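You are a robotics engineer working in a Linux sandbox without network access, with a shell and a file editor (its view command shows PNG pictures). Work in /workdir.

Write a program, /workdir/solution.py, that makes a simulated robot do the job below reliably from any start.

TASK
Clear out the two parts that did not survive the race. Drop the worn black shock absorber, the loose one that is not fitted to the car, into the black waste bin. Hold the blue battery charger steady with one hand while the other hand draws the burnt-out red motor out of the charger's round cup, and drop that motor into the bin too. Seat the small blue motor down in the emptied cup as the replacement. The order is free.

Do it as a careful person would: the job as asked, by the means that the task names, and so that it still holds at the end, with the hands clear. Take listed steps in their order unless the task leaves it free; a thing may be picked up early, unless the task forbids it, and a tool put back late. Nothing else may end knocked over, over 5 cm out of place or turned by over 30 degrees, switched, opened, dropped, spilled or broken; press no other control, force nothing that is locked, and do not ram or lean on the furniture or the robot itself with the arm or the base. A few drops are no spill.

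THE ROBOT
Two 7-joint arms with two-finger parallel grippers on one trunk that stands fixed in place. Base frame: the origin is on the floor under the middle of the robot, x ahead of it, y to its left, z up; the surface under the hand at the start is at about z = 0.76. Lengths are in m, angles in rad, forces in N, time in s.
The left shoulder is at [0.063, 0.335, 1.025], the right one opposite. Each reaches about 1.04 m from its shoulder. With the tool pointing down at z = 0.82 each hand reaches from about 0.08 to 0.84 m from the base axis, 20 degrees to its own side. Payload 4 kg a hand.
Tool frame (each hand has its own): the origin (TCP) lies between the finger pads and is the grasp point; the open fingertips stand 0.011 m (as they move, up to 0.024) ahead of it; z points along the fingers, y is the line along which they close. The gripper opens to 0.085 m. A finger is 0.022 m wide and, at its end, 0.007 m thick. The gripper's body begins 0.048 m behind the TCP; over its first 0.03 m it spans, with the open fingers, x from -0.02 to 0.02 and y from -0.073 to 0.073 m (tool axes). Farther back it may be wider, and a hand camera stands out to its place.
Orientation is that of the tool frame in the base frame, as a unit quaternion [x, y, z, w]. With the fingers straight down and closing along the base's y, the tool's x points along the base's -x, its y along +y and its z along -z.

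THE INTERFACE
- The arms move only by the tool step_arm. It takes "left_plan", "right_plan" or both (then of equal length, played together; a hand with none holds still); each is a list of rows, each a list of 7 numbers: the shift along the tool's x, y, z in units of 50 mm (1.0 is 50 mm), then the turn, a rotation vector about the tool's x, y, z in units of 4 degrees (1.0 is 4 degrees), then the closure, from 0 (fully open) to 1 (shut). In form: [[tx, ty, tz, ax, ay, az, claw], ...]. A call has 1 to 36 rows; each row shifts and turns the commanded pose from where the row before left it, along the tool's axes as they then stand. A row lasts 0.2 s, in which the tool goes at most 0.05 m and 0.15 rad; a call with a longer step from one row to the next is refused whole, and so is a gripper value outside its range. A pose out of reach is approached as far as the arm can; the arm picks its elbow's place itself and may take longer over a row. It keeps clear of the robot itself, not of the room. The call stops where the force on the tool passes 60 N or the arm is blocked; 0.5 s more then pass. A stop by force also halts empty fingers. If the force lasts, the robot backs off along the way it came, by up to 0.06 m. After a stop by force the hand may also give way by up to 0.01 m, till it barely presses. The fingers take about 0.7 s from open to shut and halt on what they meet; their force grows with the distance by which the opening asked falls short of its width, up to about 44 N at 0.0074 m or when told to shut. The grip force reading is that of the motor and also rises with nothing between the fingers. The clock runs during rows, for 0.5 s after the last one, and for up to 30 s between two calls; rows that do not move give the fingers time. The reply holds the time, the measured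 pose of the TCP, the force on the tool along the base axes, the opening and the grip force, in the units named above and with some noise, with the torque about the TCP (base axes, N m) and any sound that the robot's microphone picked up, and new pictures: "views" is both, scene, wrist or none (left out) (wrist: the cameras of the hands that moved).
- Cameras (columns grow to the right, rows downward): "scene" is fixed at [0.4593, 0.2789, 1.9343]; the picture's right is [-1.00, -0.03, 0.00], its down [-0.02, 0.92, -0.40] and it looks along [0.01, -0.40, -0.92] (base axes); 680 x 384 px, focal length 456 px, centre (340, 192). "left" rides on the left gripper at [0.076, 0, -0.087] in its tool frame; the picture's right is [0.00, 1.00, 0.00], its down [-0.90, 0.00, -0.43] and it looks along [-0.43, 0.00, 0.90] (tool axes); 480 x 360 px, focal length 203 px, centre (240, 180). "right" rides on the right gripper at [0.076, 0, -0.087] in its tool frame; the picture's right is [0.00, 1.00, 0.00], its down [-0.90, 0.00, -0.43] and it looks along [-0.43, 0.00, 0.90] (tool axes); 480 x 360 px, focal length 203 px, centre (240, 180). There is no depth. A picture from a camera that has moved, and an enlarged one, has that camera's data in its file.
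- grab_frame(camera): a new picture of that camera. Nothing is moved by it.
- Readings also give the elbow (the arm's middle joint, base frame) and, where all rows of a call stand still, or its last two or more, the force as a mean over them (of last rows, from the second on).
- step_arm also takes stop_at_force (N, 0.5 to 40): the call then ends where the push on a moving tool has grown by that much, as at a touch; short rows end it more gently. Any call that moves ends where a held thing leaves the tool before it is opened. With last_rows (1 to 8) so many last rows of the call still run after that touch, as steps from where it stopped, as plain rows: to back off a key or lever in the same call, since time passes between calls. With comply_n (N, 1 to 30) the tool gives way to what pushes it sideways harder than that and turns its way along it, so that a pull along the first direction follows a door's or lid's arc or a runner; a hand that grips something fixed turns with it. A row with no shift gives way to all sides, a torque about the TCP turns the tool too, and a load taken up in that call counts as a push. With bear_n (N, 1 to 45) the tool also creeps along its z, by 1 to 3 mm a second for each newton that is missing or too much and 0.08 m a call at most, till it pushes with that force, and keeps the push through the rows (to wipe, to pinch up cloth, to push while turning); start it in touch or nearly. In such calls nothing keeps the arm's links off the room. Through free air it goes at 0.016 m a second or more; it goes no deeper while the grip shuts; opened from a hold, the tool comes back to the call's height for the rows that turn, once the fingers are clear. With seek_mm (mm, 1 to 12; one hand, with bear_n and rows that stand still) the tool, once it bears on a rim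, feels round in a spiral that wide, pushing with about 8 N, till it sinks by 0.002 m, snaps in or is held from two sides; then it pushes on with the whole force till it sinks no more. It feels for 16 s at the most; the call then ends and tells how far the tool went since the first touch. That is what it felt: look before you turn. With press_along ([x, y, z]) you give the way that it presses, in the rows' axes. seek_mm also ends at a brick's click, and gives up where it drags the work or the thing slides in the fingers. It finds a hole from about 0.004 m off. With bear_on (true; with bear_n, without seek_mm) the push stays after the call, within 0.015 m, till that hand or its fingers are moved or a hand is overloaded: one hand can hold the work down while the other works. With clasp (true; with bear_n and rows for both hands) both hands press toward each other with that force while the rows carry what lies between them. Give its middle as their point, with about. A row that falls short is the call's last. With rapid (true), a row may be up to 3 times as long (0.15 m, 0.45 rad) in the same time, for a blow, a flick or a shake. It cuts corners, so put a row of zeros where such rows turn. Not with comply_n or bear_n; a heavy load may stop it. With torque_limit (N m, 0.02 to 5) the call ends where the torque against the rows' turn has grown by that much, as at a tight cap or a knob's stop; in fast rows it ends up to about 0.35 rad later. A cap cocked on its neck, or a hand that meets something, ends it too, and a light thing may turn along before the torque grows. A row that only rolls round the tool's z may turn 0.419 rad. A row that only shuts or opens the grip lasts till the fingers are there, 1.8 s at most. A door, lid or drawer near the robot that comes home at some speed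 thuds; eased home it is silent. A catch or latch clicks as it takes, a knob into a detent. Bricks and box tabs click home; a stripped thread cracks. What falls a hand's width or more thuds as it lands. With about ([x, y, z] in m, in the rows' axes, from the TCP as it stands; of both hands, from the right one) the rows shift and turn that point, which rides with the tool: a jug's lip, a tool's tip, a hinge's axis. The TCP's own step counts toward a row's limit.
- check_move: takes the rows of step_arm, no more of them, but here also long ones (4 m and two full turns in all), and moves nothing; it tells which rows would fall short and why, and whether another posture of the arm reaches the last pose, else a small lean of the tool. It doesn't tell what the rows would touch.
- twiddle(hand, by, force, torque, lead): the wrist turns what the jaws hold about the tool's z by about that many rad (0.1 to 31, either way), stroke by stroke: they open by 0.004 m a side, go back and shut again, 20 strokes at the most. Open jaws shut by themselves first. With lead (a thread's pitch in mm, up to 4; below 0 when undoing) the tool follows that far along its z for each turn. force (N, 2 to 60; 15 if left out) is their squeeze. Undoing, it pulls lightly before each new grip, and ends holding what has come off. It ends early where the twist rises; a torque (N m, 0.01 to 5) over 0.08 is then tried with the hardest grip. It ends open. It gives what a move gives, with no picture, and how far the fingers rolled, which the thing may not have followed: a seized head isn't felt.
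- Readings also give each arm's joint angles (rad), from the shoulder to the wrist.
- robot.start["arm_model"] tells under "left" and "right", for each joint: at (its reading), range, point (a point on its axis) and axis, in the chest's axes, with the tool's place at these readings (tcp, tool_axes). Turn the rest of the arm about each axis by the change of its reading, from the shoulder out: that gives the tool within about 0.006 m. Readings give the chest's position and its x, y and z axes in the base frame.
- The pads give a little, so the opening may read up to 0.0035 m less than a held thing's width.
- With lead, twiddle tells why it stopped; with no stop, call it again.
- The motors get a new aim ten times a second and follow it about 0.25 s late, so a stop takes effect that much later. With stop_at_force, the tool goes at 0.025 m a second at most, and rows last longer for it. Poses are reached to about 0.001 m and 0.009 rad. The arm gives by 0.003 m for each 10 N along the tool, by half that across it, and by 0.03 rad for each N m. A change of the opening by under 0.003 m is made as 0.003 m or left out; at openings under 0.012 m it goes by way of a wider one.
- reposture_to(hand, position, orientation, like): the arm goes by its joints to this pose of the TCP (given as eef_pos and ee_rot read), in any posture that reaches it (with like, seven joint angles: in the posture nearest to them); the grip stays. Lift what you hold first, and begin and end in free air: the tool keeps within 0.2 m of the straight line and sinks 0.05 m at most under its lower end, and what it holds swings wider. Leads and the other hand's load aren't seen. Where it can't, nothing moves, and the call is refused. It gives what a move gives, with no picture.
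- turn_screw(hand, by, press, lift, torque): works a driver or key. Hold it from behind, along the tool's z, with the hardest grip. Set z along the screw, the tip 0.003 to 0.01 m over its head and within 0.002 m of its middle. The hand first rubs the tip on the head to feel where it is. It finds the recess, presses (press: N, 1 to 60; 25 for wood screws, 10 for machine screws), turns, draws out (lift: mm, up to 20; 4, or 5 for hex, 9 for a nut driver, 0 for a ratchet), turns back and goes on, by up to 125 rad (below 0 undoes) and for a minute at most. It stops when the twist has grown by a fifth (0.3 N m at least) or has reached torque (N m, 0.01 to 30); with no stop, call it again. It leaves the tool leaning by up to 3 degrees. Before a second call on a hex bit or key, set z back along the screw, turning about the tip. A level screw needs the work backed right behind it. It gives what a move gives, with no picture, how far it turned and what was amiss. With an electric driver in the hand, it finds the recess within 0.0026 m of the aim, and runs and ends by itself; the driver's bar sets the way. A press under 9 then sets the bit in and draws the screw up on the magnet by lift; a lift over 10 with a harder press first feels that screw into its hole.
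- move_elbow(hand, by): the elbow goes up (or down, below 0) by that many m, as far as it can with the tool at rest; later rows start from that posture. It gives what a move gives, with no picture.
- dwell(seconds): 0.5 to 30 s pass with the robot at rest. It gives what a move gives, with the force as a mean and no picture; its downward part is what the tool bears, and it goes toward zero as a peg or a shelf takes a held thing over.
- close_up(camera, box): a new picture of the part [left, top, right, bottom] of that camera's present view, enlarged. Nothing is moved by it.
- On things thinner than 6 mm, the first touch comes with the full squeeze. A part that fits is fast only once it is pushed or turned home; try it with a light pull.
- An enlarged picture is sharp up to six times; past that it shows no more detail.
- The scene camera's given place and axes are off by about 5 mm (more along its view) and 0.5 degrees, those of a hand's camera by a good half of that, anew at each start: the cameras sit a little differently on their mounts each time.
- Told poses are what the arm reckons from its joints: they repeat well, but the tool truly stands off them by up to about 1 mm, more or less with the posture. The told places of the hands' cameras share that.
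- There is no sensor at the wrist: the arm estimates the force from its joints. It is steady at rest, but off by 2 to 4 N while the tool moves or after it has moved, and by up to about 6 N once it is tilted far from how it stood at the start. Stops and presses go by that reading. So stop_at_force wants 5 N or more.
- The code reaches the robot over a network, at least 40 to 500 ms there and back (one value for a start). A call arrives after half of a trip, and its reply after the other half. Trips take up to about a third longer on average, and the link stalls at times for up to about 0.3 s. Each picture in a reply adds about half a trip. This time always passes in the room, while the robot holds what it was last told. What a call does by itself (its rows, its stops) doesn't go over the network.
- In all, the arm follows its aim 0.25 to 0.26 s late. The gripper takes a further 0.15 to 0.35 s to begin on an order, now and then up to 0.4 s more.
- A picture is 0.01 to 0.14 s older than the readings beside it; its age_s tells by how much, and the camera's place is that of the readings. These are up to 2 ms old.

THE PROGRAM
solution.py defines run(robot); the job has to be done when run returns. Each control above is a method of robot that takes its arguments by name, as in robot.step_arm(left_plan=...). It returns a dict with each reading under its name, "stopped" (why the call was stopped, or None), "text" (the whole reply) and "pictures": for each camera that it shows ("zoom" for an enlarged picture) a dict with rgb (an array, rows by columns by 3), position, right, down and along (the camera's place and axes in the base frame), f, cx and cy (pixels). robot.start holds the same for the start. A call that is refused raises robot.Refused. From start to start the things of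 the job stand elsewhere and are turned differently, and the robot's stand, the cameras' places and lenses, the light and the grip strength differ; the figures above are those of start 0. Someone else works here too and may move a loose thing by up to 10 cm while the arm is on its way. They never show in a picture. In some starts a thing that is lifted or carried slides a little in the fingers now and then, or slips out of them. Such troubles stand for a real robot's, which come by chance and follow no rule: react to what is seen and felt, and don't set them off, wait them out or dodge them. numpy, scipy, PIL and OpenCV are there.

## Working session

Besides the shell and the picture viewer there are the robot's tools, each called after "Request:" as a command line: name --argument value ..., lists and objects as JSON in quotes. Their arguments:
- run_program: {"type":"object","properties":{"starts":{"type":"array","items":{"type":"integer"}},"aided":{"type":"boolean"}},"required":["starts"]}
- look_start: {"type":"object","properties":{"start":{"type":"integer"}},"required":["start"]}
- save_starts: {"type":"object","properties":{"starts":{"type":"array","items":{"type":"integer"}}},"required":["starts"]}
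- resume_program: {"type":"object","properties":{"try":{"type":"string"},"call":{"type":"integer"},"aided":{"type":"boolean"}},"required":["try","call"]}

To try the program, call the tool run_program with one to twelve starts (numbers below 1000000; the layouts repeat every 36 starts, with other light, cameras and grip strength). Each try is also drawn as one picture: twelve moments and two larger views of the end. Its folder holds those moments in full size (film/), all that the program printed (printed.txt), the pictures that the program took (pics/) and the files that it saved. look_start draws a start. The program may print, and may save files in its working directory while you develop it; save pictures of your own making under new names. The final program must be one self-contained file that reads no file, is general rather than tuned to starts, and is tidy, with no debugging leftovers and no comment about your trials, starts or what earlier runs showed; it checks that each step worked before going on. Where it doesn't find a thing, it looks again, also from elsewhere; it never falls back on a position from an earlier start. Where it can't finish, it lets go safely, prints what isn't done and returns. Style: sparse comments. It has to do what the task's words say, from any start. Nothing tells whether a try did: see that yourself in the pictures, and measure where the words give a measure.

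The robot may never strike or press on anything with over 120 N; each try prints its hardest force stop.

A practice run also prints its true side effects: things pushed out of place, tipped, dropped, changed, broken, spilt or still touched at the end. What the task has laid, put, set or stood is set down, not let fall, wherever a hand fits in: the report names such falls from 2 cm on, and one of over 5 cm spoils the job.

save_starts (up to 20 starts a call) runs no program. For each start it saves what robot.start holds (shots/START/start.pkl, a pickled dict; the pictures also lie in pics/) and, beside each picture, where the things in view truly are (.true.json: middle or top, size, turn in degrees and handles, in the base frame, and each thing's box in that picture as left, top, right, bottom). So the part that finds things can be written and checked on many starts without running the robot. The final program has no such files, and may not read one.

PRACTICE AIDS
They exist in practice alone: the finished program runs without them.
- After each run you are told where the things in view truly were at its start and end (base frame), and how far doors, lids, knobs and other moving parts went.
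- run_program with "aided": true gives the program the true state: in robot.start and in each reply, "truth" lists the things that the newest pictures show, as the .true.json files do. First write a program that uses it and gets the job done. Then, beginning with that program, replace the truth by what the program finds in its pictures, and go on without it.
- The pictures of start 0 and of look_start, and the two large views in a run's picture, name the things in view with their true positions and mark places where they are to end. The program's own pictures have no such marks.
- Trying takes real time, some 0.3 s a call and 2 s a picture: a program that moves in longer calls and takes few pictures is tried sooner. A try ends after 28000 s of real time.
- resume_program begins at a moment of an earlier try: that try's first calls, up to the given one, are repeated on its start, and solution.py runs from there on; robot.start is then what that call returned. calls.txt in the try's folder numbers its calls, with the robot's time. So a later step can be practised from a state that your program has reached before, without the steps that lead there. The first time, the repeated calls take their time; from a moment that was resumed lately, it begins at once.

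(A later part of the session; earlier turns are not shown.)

View /workdir/v/y.png

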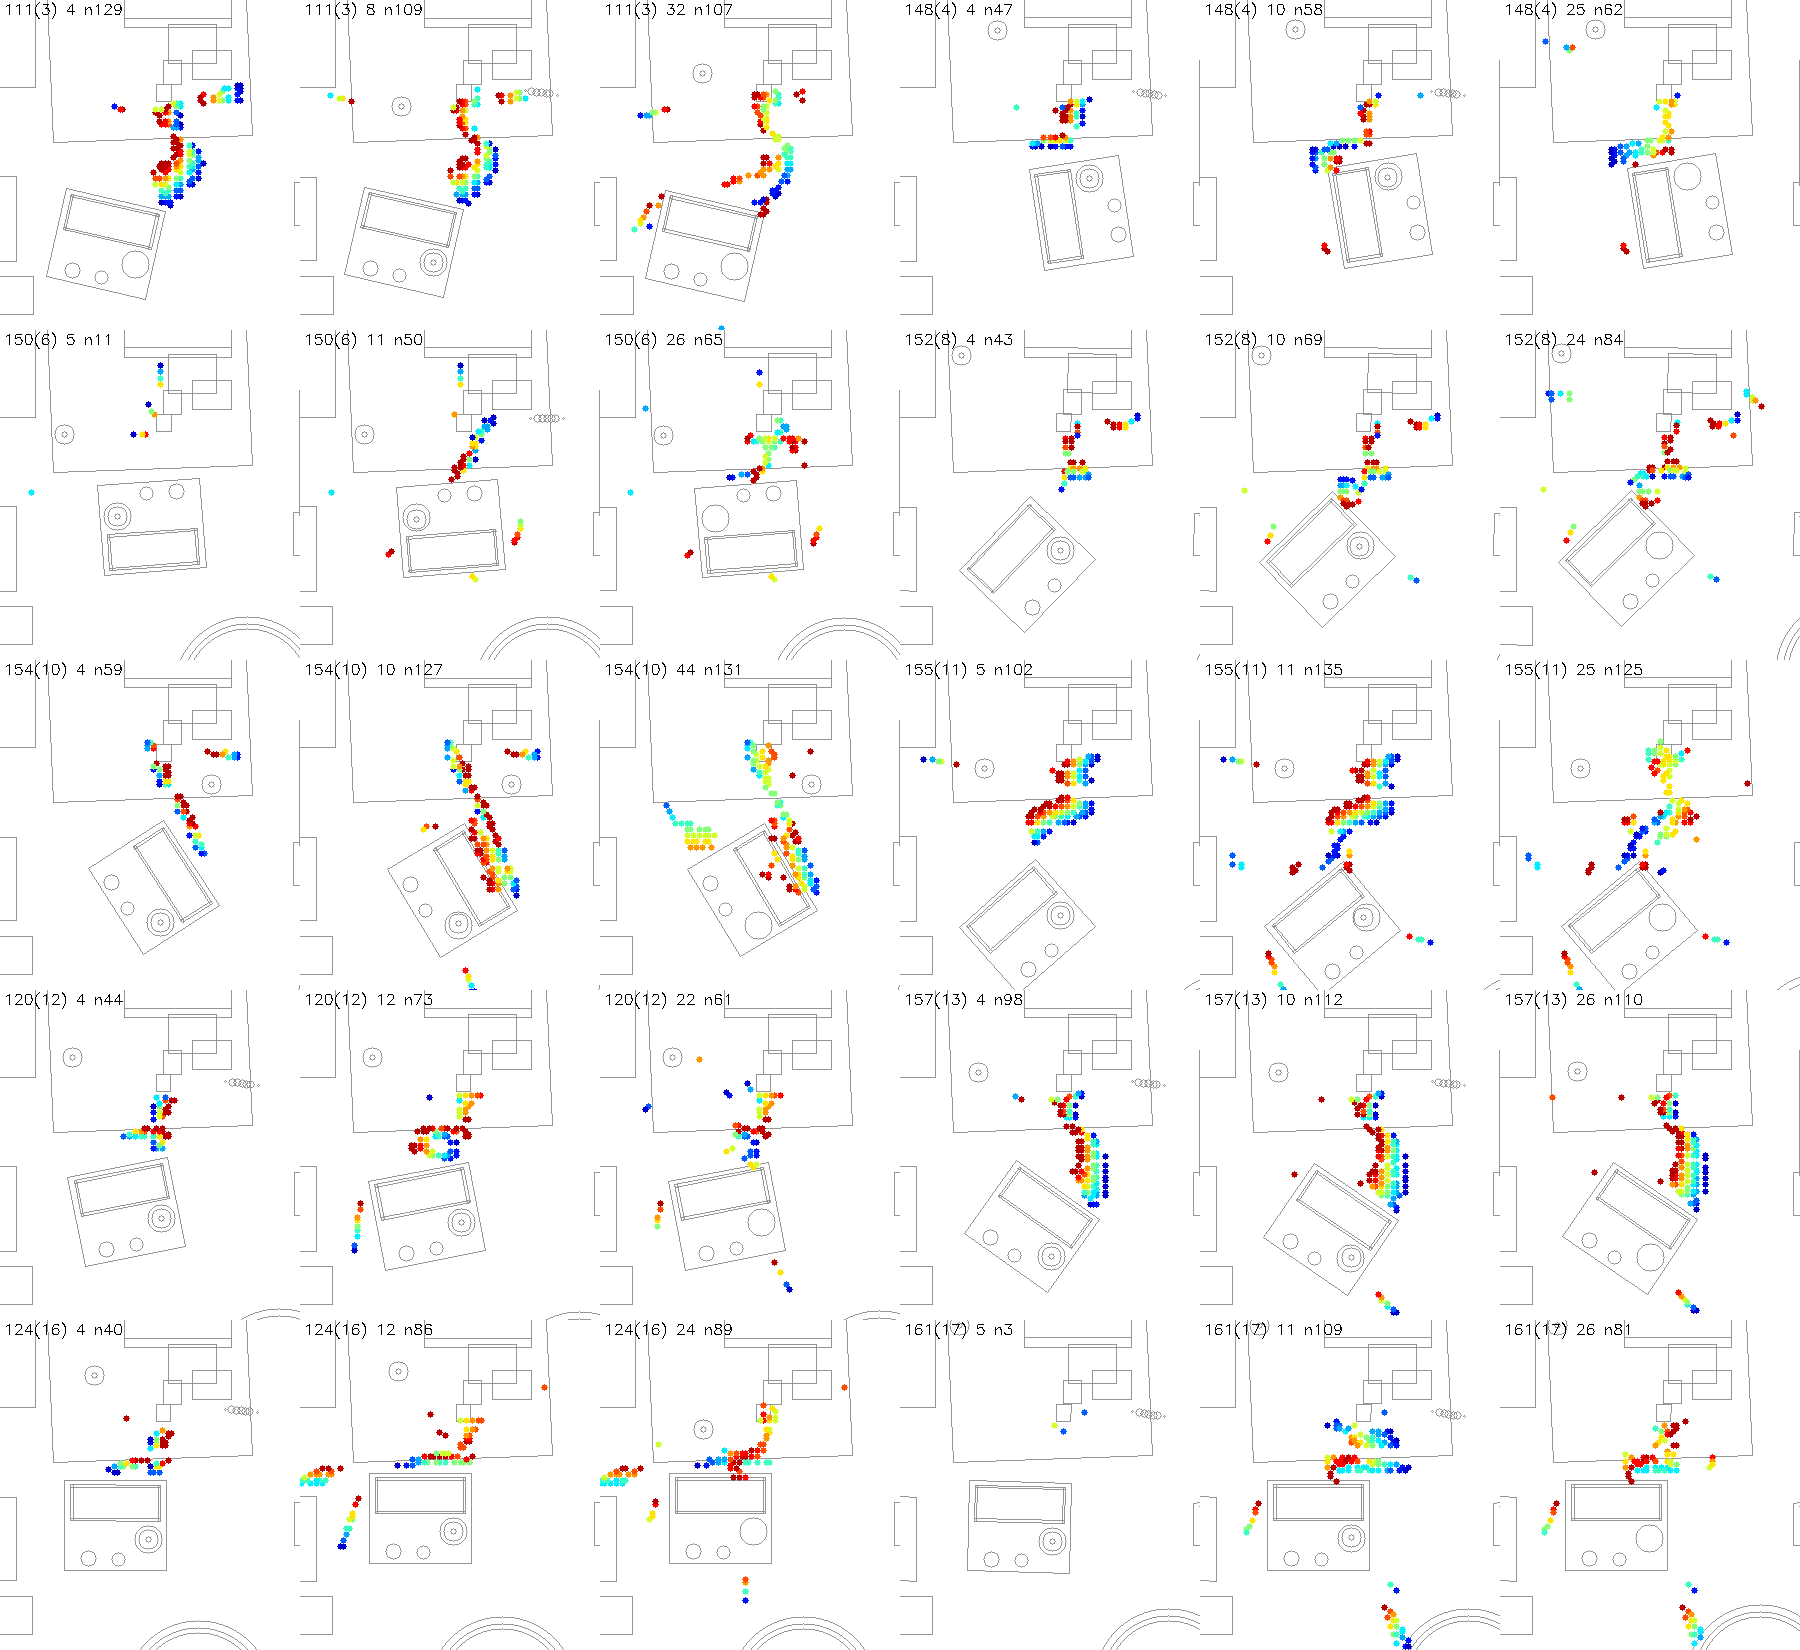

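```bash
cd /workdir; ls; ls dev | head -100; cmp solution.py dev/final_052.py && echo same; wc -l solution.py dev/p*.py; ls runs | tail -30
```

```text
dev
pics
runs
shots
solution.py
start0
v
aided.py
allfake.sh
base0.py
binviews.py
brief.sh
build.sh
c1.py
carve.py
clean.py
cord1.py
ed.py
exp.py
exp_cord.py
exp_dump.py
exp_far.py
exp_grip.py
fake.py
final_036.py
final_044.py
final_052.py
geo.py
gr.py
harness.py
kin0.py
logs.py
mont.py
old
p1_model.py
p2_pilot.py
p3_vision.py
p3b_sight.py
p4_job.py
q1.py
q10.py
q11.py
q12.py
q13.py
q14.py
q15.py
q16.py
q17.py
q18.py
q19.py
q2.py
q20.py
q21.py
q22.py
q23.py
q24.py
q25.py
q3.py
q4.py
q5.py
q6.py
q7.py
q8.py
q9.py
rl.py
sheet.py
spot.py
t1.py
t2.py
tops.py
vt.py
vt1.py
vt2.py
vt3.py
vt4.py
vt5.py
vt6.py
vt7.py
vt8.py
vt9.py
watch.py
x1.py
same
  1863 solution.py
   291 dev/p1_model.py
   229 dev/p2_pilot.py
   355 dev/p3_vision.py
   323 dev/p3b_sight.py
   665 dev/p4_job.py
  3726 total
048_start704081
049_start704081
050_start704081
051_start704081
052_start540001
052_start546232
052_start552463
052_start558694
052_start564925
052_start571156
052_start577387
052_start583618
052_start589849
052_start596080
052_start602311
052_start608542
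053_start552463
054_start720002
054_start726233
054_start732464
054_start738695
054_start744926
054_start751157
054_start757388
054_start763619
054_start769850
054_start776081
054_start782312
054_start788543
055_start763619
```

```bash
cd /workdir; cat dev/p1_model.py dev/p2_pilot.py
```

```text
"""Bins the worn shock absorber and the red motor, and seats the blue motor in the charger's cup."""
import contextlib
import itertools

import cv2
import numpy as np
from scipy.sparse.csgraph import dijkstra
from scipy.spatial.transform import Rotation

HANDS = ("left", "right")
UP = np.array([0.0, 0.0, 1.0])
TABLE_Z, BOARD_Z, PLATE_Z = 0.76, 0.773, 0.765
OPEN = 0.085
CAMERA = np.array([0.076, 0.0, -0.087])
NAMES = {"red": "red motor", "blue": "blue motor", "shock": "shock absorber", "bin": "waste bin",
         "charger": "charger", "bench": "bench"}

BIN_RADIUS, BIN_FOOT_RADIUS, BIN_TOP = 0.12, 0.097, 1.03
MOTOR_RADIUS, MOTOR_CAN, MOTOR_SHAFT = 0.018, 0.05, 0.066
SHOCK_RADIUS, SHOCK_LENGTH = 0.008, 0.061

# The charger, in its own frame.
DECK_Z, CUP_FLOOR_Z, CUP_RIM_Z, TRAY_RIM_Z = 0.8, 0.802, 0.82, 0.812
DECK = (-0.085, 0.085, -0.075, 0.075)
CUP, DIAL, KEY = np.array([[0.055, -0.022], [-0.045, -0.055], [0.005, -0.056]])
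TRAY_WALLS = ((-0.075, 0.075, 0.008, 0.012), (-0.075, 0.075, 0.064, 0.068),
              (-0.075, -0.071, 0.008, 0.068), (0.071, 0.075, 0.008, 0.068))

# The bench, from the middle of its pit board. Solids are (x0, x1, y0, y1, top).
TABLE = (-0.71, 0.13, -1.5, 0.585)
BOARD, PLATE, BOARD_YAW = (-0.13, 0.13, -0.164, 0.164), (-0.333, 0.1, -0.515, -0.182), 0.038
# The ends of each edge of the dark mat under the car, and the direction of its lighter side.
MAT_EDGES = np.array([[(-0.255, -0.1785), (-0.11, -0.17), (0, 1)], [(-0.11, -0.17), (0.02, -0.1682), (0, 1)],
                      [(-0.2668, -0.184), (-0.268, -0.21), (-1, 0)], [(0.0342, -0.184), (0.0342, -0.24), (1, 0)]])
CALIPER = ((-0.005, 0.06, -0.11, -0.03, 0.812), (-0.04, 0.0, -0.052, -0.022, 0.806), (-0.069, -0.04, -0.035, -0.011, 0.806))
FIXTURES = (
    (-0.046, 0.126, 0.191, 0.596, 1.06),  # drawer cabinet
    (0.054, 0.128, -0.136, 0.042, 0.83), (0.07, 0.112, -0.136, 0.042, 0.95),  # tool stand
    (-0.032, 0.015, -0.136, -0.07, 0.78),  # small parts
    (-0.275, -0.205, -0.43, -0.24, 0.826), (-0.012, 0.06, -0.452, -0.262, 0.826),  # car
    (-0.315, 0.065, -0.39, -0.28, 0.864), (-0.21, 0.0, -0.42, -0.25, 0.79),
    (-0.075, 0.04, -0.63, -0.57, 1.03), (-0.158, -0.112, -0.63, -0.585, 0.872),  # bottles
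    (-0.25, -0.19, -0.632, -0.572, 0.82), (-0.41, -0.29, -0.72, -0.568, 0.784),  # cup, packs
    (-0.68, -0.465, -0.718, -0.548, 0.785), (-0.7, 0.13, -1.5, -0.74, 0.9),  # scale, far tools
    (-0.335, -0.195, 0.222, 0.365, 0.793), (-0.425, -0.36, 0.195, 0.428, 0.777),  # sponge, brush
    (-0.365, -0.115, 0.405, 0.59, 0.764),  # cloth
)
LAMP_RING = (-0.068, -0.446, 0.11, 1.225, 1.265)
LAMP_ARM = ((0.06, -0.56, 0.77), (0.088, -0.601, 1.056), (0.2, -0.471, 1.27), (0.03, -0.455, 1.25))


def unit(v):
    return v / np.linalg.norm(v, axis=-1, keepdims=True)


def turn(axis, angle):
    return Rotation.from_rotvec(np.multiply.outer(angle, axis)).as_matrix()


def heading(angle):
    return np.stack([np.cos(angle), np.sin(angle), np.zeros_like(angle)], -1)


def leaning(azimuth, tilt, roll=0.0):
    """Tool axes with the fingers tilted from straight down toward the azimuth, camera outward."""
    return turn(UP, azimuth) @ turn([0, -1, 0], tilt) @ np.diag([1.0, -1, -1]) @ turn(UP, roll)


def upright(x, y, z, yaw=0.0):
    """A pose is a position and a rotation."""
    return np.array([x, y, z]), turn(UP, yaw)


def yaw_of(pose):
    return np.arctan2(pose[1][1, 0], pose[1][0, 0])


def placed(pose, xy):
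    return np.asarray(xy) @ pose[1][:2, :2].T + pose[0][:2]


def local(pose, points):
    return (points[..., :2] - pose[0][:2]) @ pose[1][:2, :2]


def ramp(x, zero, one):
    return np.clip((x - zero) / (one - zero), 0, 1)


def grid(*ranges):
    return [g.ravel() for g in np.meshgrid(*ranges, indexing="ij")]


def within(rect, xy, margin=0.0):
    x, y = xy[..., 0], xy[..., 1]
    return (x > rect[0] - margin) & (x < rect[1] + margin) & (y > rect[2] - margin) & (y < rect[3] + margin)


def box(pose, x0, x1, y0, y1, top, bottom=0.7):
    middle = placed(pose, [(x0 + x1) / 2, (y0 + y1) / 2])
    return [*middle, yaw_of(pose), (x1 - x0) / 2, (y1 - y0) / 2, 0.0, bottom, top]


def post(xy, radius, top, bottom=0.7):
    return [xy[0], xy[1], 0.0, 0.0, 0.0, radius, bottom, top]


def distance_to(solids, points):
    """Distance from each point to the nearest of the upright boxes, posts and tubes (radius below 0)."""
    x, y, z = (np.ascontiguousarray(points[..., i], np.float32) for i in range(3))
    nearest = np.full(x.shape, 9.0, np.float32)
    for cx, cy, yaw, hx, hy, radius, bottom, top in np.asarray(solids, np.float32):
        c, s, dx, dy = np.cos(yaw), np.sin(yaw), x - cx, y - cy
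        u, v = np.abs(c * dx + s * dy) - hx, np.abs(c * dy - s * dx) - hy
        side = np.sqrt(np.maximum(u, 0) ** 2 + np.maximum(v, 0) ** 2) + np.minimum(np.maximum(u, v), 0) - abs(radius)
        side = side if radius >= 0 else np.abs(side) - 0.012
        over = np.maximum(z - top, bottom - z)
        outside = np.sqrt(np.maximum(side, 0) ** 2 + np.maximum(over, 0) ** 2)
        np.minimum(nearest, outside + np.minimum(np.maximum(side, over), 0), out=nearest)
    return nearest


def board_of(bench):
    return bench[0], bench[1] @ turn(UP, BOARD_YAW)


def bench_solids(pose):
    board = np.add(BOARD, [-0.002, 0.002, -0.002, 0.002])
    solids = [box(pose, *TABLE, TABLE_Z), box(board_of(pose), *board, BOARD_Z), box(board_of(pose), *PLATE, PLATE_Z)]
    solids += [box(pose, *fixture) for fixture in FIXTURES + CALIPER]
    solids.append(post(placed(pose, LAMP_RING[:2]), LAMP_RING[2], LAMP_RING[4], LAMP_RING[3]))
    for a, b in itertools.pairwise(np.array(LAMP_ARM)):
        solids += [post(placed(pose, p[:2]), 0.03, p[2] + 0.03, p[2] - 0.03) for p in np.linspace(a, b, 6)[1:]]
    return solids


def bin_solids(pose):
    return [post(pose[0], BIN_RADIUS + 0.004, BIN_TOP, 0.88), post(pose[0], 0.112, 0.88, 0.82), post(pose[0], 0.104, 0.82)]


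def bin_wall_solids(pose):
    return [post(pose[0], -0.117, BIN_TOP + 0.005, 0.97), post(pose[0], -0.112, 0.97, 0.9), post(pose[0], -0.106, 0.9)]


def charger_solids(pose):
    return [box(pose, *DECK, DECK_Z), *(box(pose, *wall, TRAY_RIM_Z) for wall in TRAY_WALLS),
            post(placed(pose, CUP), 0.024, CUP_RIM_Z), post(placed(pose, DIAL), 0.014, 0.82),
            post(placed(pose, KEY), 0.012, 0.81)]


def motor_solids(pose):
    base, axis = pose[0], pose[1][:, 2]
    if axis[2] > 0.95:
        return [post(base, MOTOR_RADIUS, base[2] + MOTOR_CAN), post(base, 0.005, base[2] + MOTOR_SHAFT)]
    level, run = upright(*base, np.arctan2(axis[1], axis[0])), np.hypot(*axis[:2])
    top = base[2] + MOTOR_RADIUS * run + max(0, axis[2]) * MOTOR_CAN
    return [box(level, 0, MOTOR_CAN * run, -MOTOR_RADIUS, MOTOR_RADIUS, top - 0.008),
            box(level, 0, MOTOR_CAN * run, -0.012, 0.012, top)]


def shock_solids(pose):
    return [post(pose[0] + pose[1][:, 2] * along, radius, pose[0][2] + radius) for along, radius in
            ((-0.027, 0.003), (-0.016, 0.008), (-0.008, 0.007), (0, 0.007), (0.008, 0.007), (0.014, 0.007), (0.027, 0.003))]


SOLIDS = {"bench": bench_solids, "bin": bin_solids, "charger": charger_solids,
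          "red": motor_solids, "blue": motor_solids, "shock": shock_solids}


def tip_reach(width):
    """How far the fingertips stand ahead of the TCP at this opening."""
    return np.sqrt(0.0575 ** 2 - (0.037 - (OPEN - width) / 2) ** 2) - 0.033


def hand_balls(width):
    """The hand as balls (x, y, z, radius, wanted clearance) in the tool frame."""
    half, tip, swing = width / 2, tip_reach(width), 0.8 * (1 - width / OPEN)
    knuckle = np.array([0.0306 + 0.0315 * np.cos(swing), -0.092 + 0.0315 * np.sin(swing)])
    joint = np.array([half + 0.024, tip - 0.052])
    finger = [(x, half + 0.004, tip - back, 0.004, 0.0) for x in (-0.007, 0.007) for back in (0.004, 0.014)]
    finger += [(x, half + 0.007, tip - 0.028, 0.008, 0.002) for x in (-0.005, 0.005)]
    finger += [(0, half + 0.011, tip - 0.046, 0.014, 0.003), (0, 0.02, -0.072, 0.025, 0.004)]
    finger += [(0, *p, 0.011, 0.004) for p in (joint, (joint + knuckle) / 2, knuckle)]
    balls = finger + [(x, -y, z, r, c) for x, y, z, r, c in finger]
    balls += [(0, 0, z, 0.042, 0.008) for z in (-0.127, -0.165, -0.2, -0.235, -0.27)]
    balls += [(-0.04, 0, -0.102, 0.025, 0.006), (0.081, 0, -0.101, 0.022, 0.006)]
    balls += [(0.064, y, -0.156, 0.021, 0.008) for y in (-0.03, 0, 0.03)]
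    return np.array(balls)


class Arm:
    """Kinematics of one arm, for many postures at once."""

    def __init__(self, model, chest, axes):
        self.at, self.limits = np.array(model["at"]), np.array(model["range"])
        self.points = np.array(model["point"]) @ axes + chest
        self.axes = unit(np.array(model["axis"]) @ axes)
        self.tcp = np.array(model["tcp"]) @ axes + chest
        self.tool = Rotation.from_matrix((np.array(model["tool_axes"]) @ axes).T).as_matrix()
        self.skew = np.cross(np.eye(3)[None], self.axes[:, None])
        self.shoulder = self.points[1]

    def forward(self, q):
        """TCP, tool axes, joint points and joint axes."""
        angle = (np.atleast_2d(q) - self.at)[..., None, None]
        spins = np.eye(3) + np.sin(angle) * self.skew + (1 - np.cos(angle)) * (self.skew @ self.skew)
        points, axes = np.empty((2, len(angle), 7, 3))
        points[:, 0], axes[:, 0], frame = self.points[0], self.axes[0], spins[:, 0]
        for j in range(1, 7):
            points[:, j] = points[:, j - 1] + frame @ (self.points[j] - self.points[j - 1])
            axes[:, j] = frame @ self.axes[j]
            frame = frame @ spins[:, j]
        return points[:, 6] + frame @ (self.tcp - self.points[6]), frame @ self.tool, points, axes

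    def inverse(self, q, position, rotation, rounds, damping=1e-5):
        """Least joint motion from q toward the poses, as the robot does it; also tells which are reached."""
        for done in range(rounds + 1):
            p, r, points, axes = self.forward(q)
            twist = Rotation.from_matrix(rotation @ r.transpose(0, 2, 1)).as_rotvec()
            error = np.hstack([position - p, twist])
            if done == rounds:
                return q, (np.linalg.norm(error[:, :3], axis=1) < 0.001) & (np.linalg.norm(twist, axis=1) < 0.01)
            jt = np.concatenate([np.cross(axes, p[:, None] - points), axes], 2)
            step = (jt @ np.linalg.solve(jt.transpose(0, 2, 1) @ jt + damping * np.eye(6), error[..., None]))[..., 0]
            step *= np.minimum(1, 0.5 / (np.abs(step).max(1, keepdims=True) + 1e-9))
            q = np.clip(q + step, *self.limits.T)

    def postures(self, position, rotation, swivels=(-0.8, 0.0, 0.8)):
        """Elbow-up postures that reach the poses, and the index of the pose that each belongs to."""
        wrist = position - 0.31 * rotation[:, :, 2] - self.shoulder
        span = np.linalg.norm(wrist, axis=1)
        near = np.flatnonzero((span < 0.732) & (span > 0.26))
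        if not len(near):
            return np.empty((0, 7)), near
        index = np.repeat(near, 2 * len(swivels))
        swivel = np.tile(np.repeat(swivels, 2), len(near))
        wrist, span = wrist[index], span[index]
        line = wrist / span[:, None]
        side = unit(np.cross(line, UP))
        out = np.cross(side, line) * np.cos(swivel)[:, None] + side * np.sin(swivel)[:, None]
        along = (0.4208 ** 2 - 0.3143 ** 2 + span ** 2) / (2 * span)
        elbow = line * along[:, None] + out * np.sqrt(0.4208 ** 2 - along ** 2)[:, None]
        q = np.tile([0.0, 0.6, 0.0, 1.0, 0.0, 1.0, 0.0], (len(index), 1))
        q[1::2, 5] = -1.0
        links = (unit(elbow), unit(wrist - elbow), rotation[index, :, 2])
        for j, link in zip((0, 2, 4), links):
            for k in (j, j + 1):
                _, r, points, axes = self.forward(q)
                now = r[:, :, 2] if j == 4 else points[:, j + 3] - points[:, j + 1]
                q[:, k] += angle_about(axes[:, k], now, link)
        _, r, _, axes = self.forward(q)
        q[:, 6] += angle_about(axes[:, 6], r[:, :, 0], rotation[index, :, 0])
        q = np.clip((q + np.pi) % (2 * np.pi) - np.pi, *self.limits.T)
        q, reached = self.inverse(q, position[index], rotation[index], 5, 1e-4)
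        return q[reached], index[reached]

    def follow(self, q, positions, rotations):
        """Postures (posture, step, joint) along tool paths, and which paths can be followed."""
        trail, good = [], np.ones(len(q), bool)
        for k in range(positions.shape[1]):
            after, reached = self.inverse(q, positions[:, k], rotations[:, k], 2)
            good &= reached & (np.abs(after - q).max(1) < 0.45)
            q = after
            trail.append(q)
        return np.stack(trail, 1), good

    def slack(self, q):
        """Distance from the nearest joint limit."""
        return np.minimum(q - self.limits[:, 0], self.limits[:, 1] - q).min(-1)

    def body(self, q, balls):
        """Centres, radii and wanted clearances of the balls that stand for the arm and its hand."""
        p, r, points, _ = self.forward(q)
        shoulder, elbow, wrist = points[:, 1, None], points[:, 3, None], points[:, 5, None]
        upper = shoulder + (elbow - shoulder) * np.linspace(0.2, 1, 8)[:, None]
        fore = elbow + (wrist - elbow) * np.linspace(0.15, 1, 7)[:, None]
        hand = p[:, None] + balls[:, :3] @ r.transpose(0, 2, 1)
        radii = np.r_[[0.053] * 6, 0.058, 0.066, 0.056, [0.046] * 4, 0.05, 0.056, balls[:, 3]]
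        return np.concatenate([upper, fore, hand], 1), radii, np.r_[[0.012] * 15, balls[:, 4]]


def angle_about(axis, a, b):
    a, b = (v - axis * (v * axis).sum(-1, keepdims=True) for v in (a, b))
    return np.arctan2((np.cross(a, b) * axis).sum(-1), (a * b).sum(-1))


def gap_between(centres, radii, other, other_radii):
    """Least distance between each of many sets of balls and one other set."""
    a, b = centres.astype(np.float32), other.astype(np.float32)
    square = (a * a).sum(-1)[..., None] + (b * b).sum(-1) - 2 * a @ b.T
    return ((np.sqrt(np.maximum(square, 0)) - other_radii.astype(np.float32)).min(-1) - radii).min(-1)


class Trouble(Exception):
    """A step that did not work; it may be tried anew."""


class NoWay(Trouble):
    """No clear move was found, and none was made."""


class Missing(Trouble):
    """A thing was searched for in vain."""


class Upset(Trouble):
    """The thing was moved, or has slipped out of the fingers."""


def other(hand):
    return HANDS[hand == "left"]


def between(p0, r0, p1, r1, shares):
    """Poses (pose, step) at these shares of the straight way from one pose to another."""
    p0, p1 = np.broadcast_arrays(np.atleast_2d(p0), np.atleast_2d(p1))
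    r0, r1 = (np.array(np.broadcast_to(r, (len(p0), 3, 3))) for r in (r0, r1))
    twist = Rotation.from_matrix(r0.transpose(0, 2, 1) @ r1).as_rotvec()[:, None] * shares[:, None]
    turned = Rotation.from_rotvec(twist.reshape(-1, 3)).as_matrix().reshape(len(p0), -1, 3, 3)
    return p0[:, None] + (p1 - p0)[:, None] * shares[:, None], r0[:, None] @ turned


def joint_line(a, b):
    return np.linspace(a, b, int(np.max(np.abs(b - a) * [1, 1, 0.8, 0.8, 0.5, 0.5, 0.2]) / 0.025) + 2)


class Pilot:
    """Moves the arms clear of the room and of each other."""

    def __init__(self, robot):
        self.robot, self.state = robot, robot.start
        chest, axes = np.array(self.state["chest position"]), np.array(self.state["chest axes"])
        self.arms = {h: Arm(robot.start["arm_model"][h], chest, axes) for h in HANDS}
        self.aim = {h: self.pose(h) for h in HANDS}
        self.claw = dict.fromkeys(HANDS, 0.0)
        self.load = {h: np.empty((0, 5)) for h in HANDS}
        self.busy = None
        self.trunk = [post(self.arms[h].points[0], 0.045, 1.0) for h in HANDS]
        self.trunk += [post(chest[:2] - [0.08, 0], 0.05, 1.9), post(chest[:2] - [0.03, 0], 0.13, 1.9, 1.58)]
        self.random = np.random.default_rng(0)

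    def pose(self, hand):
        return np.array(self.state[hand + "_eef_pos"]), Rotation.from_quat(self.state[hand + "_ee_rot"]).as_matrix()

    def joints(self, hand):
        return np.array(self.state[hand + "_joint angles"])

    def width(self, hand):
        return float(np.clip(self.state[hand + "_width"], 0, OPEN))

    def force(self, hand):
        return np.array(self.state[hand + "_force"])

    def balls(self, hand):
        return np.vstack([hand_balls(self.width(hand)), self.load[hand]])

    def body(self, hand, q=None):
        return self.arms[hand].body(self.joints(hand) if q is None else q, self.balls(hand))

    def clearance(self, hand, q, solids, balls=None, both=None):
        """Room to spare in each posture. The other arm counts when it is busy, or as told."""
        flat = np.reshape(q, (-1, 7))
        centres, radii, wanted = self.arms[hand].body(flat, self.balls(hand) if balls is None else balls)
        spare = (distance_to(solids, centres) - radii - wanted).min(1)
        spare = np.minimum(spare, (distance_to(self.trunk, centres[:, 8:]) - radii[8:]).min(1) - 0.02)
        if self.busy == other(hand) if both is None else both:
            mate, mate_radii, _ = self.body(other(hand))
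            spare = np.minimum(spare, gap_between(centres, radii, mate[0], mate_radii) - 0.012)
        return spare.reshape(np.shape(q)[:-1])

    def call(self, tool, **arguments):
        try:
            reply = getattr(self.robot, tool)(**arguments)
        except self.robot.Refused as refusal:
            raise NoWay(f"{tool} was refused: {refusal}") from None
        if "left_eef_pos" in reply:
            self.state = reply
        return reply

    def rows(self, hand, positions, rotations, **options):
        """Steps through the poses, a row each. Returns why it stopped early, if it did."""
        for first in range(0, len(positions), 36):
            (p, r), plan = self.aim[hand], []
            for p1, r1 in zip(positions[first:first + 36], rotations[first:first + 36]):
                twist = np.degrees(Rotation.from_matrix(r.T @ r1).as_rotvec()) / 4
                plan.append([float(v) for v in (*(r.T @ (p1 - p) / 0.05), *twist, self.claw[hand])])
                p, r = p1, r1
            stopped = self.call("step_arm", **{hand + "_plan": plan}, views="none", **options)["stopped"]
            adrift = np.linalg.norm(self.pose(hand)[0] - p) > 0.003 and np.linalg.norm(self.force(hand)) < 8
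            short = "short" in self.state["text"]
            self.aim[hand] = self.pose(hand) if stopped or short or adrift or "bear_n" in options else (p, r)
            if stopped:
                return stopped
        return None

    def glide(self, hand, stations, pace=0.03, **options):
        """Straight moves through (position, rotation) stations, eased at their ends."""
        positions, rotations = [], []
        for (p0, r0), (p1, r1) in itertools.pairwise([self.aim[hand], *stations]):
            length = max(np.linalg.norm(p1 - p0) / pace, Rotation.from_matrix(r0.T @ r1).magnitude() / 0.11)
            count = int(1.3 * length) + 1
            shares = np.arange(1, count + 1) / count
            p, r = between(p0, r0, p1, r1, shares - 0.3 * np.sin(2 * np.pi * shares) / (2 * np.pi))
            positions += list(p[0])
            rotations += list(r[0])
        return self.rows(hand, positions, rotations, **options)

    def shift(self, hand, by, pace=0.03, **options):
        return self.glide(hand, [(self.aim[hand][0] + by, self.aim[hand][1])], pace, **options)

    def stay(self, hand, count=1, **options):
        return self.rows(hand, [self.aim[hand][0]] * count, [self.aim[hand][1]] * count, **options)

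    def grip(self, hand, width):
        self.claw[hand] = float(1 - width / OPEN)
        self.stay(hand)
        return self.width(hand)

    def bear(self, hand, force, count=4, **options):
        down = [float(v) for v in self.aim[hand][1].T @ -UP]
        return self.stay(hand, count, bear_n=force, press_along=down, **options)

    def route(self, hand, goal, solids, both):
        """Joint-space corners of a clear way to the goal posture, or None."""
        arm, start = self.arms[hand], self.joints(hand)
        nodes = start + (goal - start) * self.random.uniform(0, 1, (900, 1))
        nodes += self.random.normal(size=nodes.shape) * self.random.uniform(0.05, 0.7, (900, 1))
        nodes[:, 1] -= self.random.uniform(0, 0.4, 900)
        nodes = nodes[arm.slack(nodes) > 0.1]
        room = self.clearance(hand, nodes, solids, both=both)
        ends = self.clearance(hand, [start, goal], solids, both=both)
        for margin in (0.035, 0.015, 0.0):
            corners = np.vstack([start, goal, nodes[room > margin + 0.01][:250]])
            cost = np.linalg.norm((corners[:, None] - corners) * [1, 1, 0.7, 0.7, 0.4, 0.4, 0.2], axis=2) + 0.15
            tried = {}
            for _ in range(120):
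                before = dijkstra(cost, indices=1, return_predecessors=True)[1]
                if before[0] < 0:
                    break
                way = [0]
                while way[-1] != 1:
                    way.append(before[way[-1]])
                for edge in itertools.pairwise(way):
                    if edge not in tried:
                        line = joint_line(*corners[list(edge)])
                        off = np.linalg.norm(line[:, None] - corners[:2], axis=2)
                        wanted = np.minimum(margin, (ends - 0.003 + 0.04 * off).min(1))
                        tried[edge] = np.all(self.clearance(hand, line, solids, both=both) >= wanted)
                    if not tried[edge]:
                        cost[edge] = cost[edge[::-1]] = 0
                        break
                else:
                    return corners[way]
        return None

    def swing(self, hand, a, b, depth=0):
        """Goes from posture a to b by the joints, in halves where that is too wide a move for one call."""
        p, r, _, _ = self.arms[hand].forward(np.linspace(a, b, 15))
        stray = np.linalg.norm(p - np.linspace(p[0], p[-1], 15), axis=1).max()
        if depth == 4 or (stray < 0.1 and p[:, 2].min() > min(p[0, 2], p[-1, 2]) - 0.03):
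            try:
                stopped = self.call("reposture_to", hand=hand, position=p[-1].tolist(), like=b.tolist(),
                                    orientation=Rotation.from_matrix(r[-1]).as_quat().tolist())["stopped"]
            except NoWay:
                if depth == 4:
                    raise
            else:
                self.aim[hand] = self.pose(hand) if stopped else (p[-1], r[-1])
                if stopped:
                    raise Trouble(f"the {hand} arm was stopped: {stopped}")
                return
        self.swing(hand, a, (a + b) / 2, depth + 1)
        self.swing(hand, (a + b) / 2, b, depth + 1)

    def travel(self, hand, goal, solids, then=()):
        """Goes to a posture through free air; the other arm makes way for that and for the postures in then."""
        ahead = np.reshape([goal, *then], (-1, 7))
        way = None
        if self.busy == other(hand) or self.clearance(hand, ahead, solids[:0], both=True).min() > 0.05:
            way = self.route(hand, goal, solids, True)
        if way is None and self.busy is None:
            way = self.route(hand, goal, solids, False)
            if way is not None:
                swept = np.vstack([joint_line(a, b) for a, b in itertools.pairwise(way)] + [ahead])
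                self.make_way(other(hand), swept, solids)
        if way is None:
            raise NoWay(f"there is no clear way for the {hand} arm")
        for a, b in itertools.pairwise(way):
            self.swing(hand, a, b)

    def make_way(self, hand, swept, solids):
        """Parks this arm, if it is in the way of the postures that the other one is going to pass."""
        mate, radii, _ = self.body(other(hand), swept[np.linspace(0, len(swept) - 1, 24).astype(int)])
        mate = mate.reshape(-1, 3), np.tile(radii, 24)
        if gap_between(*self.body(hand)[:2], *mate)[0] < 0.04:
            self.park(hand, solids, mate)

    def park(self, hand, solids, mate=None):
        """Raises the hand beside its shoulder, away from the other arm or from the balls in mate."""
        arm, side = self.arms[hand], 1 if hand == "left" else -1
        if mate is None:
            centres, radii, _ = self.body(other(hand))
            mate = centres[0], radii
        bearing, reach, height, spin, tilt = grid(side * np.radians(np.arange(-20, 121, 20)), [0.28, 0.38], [1.2, 1.3, 1.4],
                                                  np.radians([-120, -60, 0, 60, 120]), [0, 0.6])
        spots = arm.shoulder * [1, 1, 0] + heading(bearing) * (reach + 0.3 * tilt)[:, None] + UP * height[:, None]
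        q, _ = arm.postures(spots, leaning(bearing, tilt, spin), (0.0, -0.6 * side, 0.6 * side))
        room = np.minimum(gap_between(*self.body(hand, q)[:2], *mate), self.clearance(hand, q, solids, both=True))
        merit = 20 * np.minimum(room, 0.12) - np.linalg.norm((q - self.joints(hand)) * 0.5, axis=1)
        good = np.flatnonzero((room > 0.025) & (arm.slack(q) > 0.1))
        for share in np.linspace(0.2, 0.9, 6) if len(good) else ():
            midway = self.joints(hand) + (q[good] - self.joints(hand)) * share
            merit[good] += 25 * np.minimum(self.clearance(hand, midway, solids, both=True), 0)
        for k in good[np.argsort(-merit[good])][:40:8]:
            way = self.route(hand, q[k], solids, True)
            if way is not None:
                for a, b in itertools.pairwise(way):
                    self.swing(hand, a, b)
                return
        raise NoWay(f"the {hand} arm cannot make way")
```

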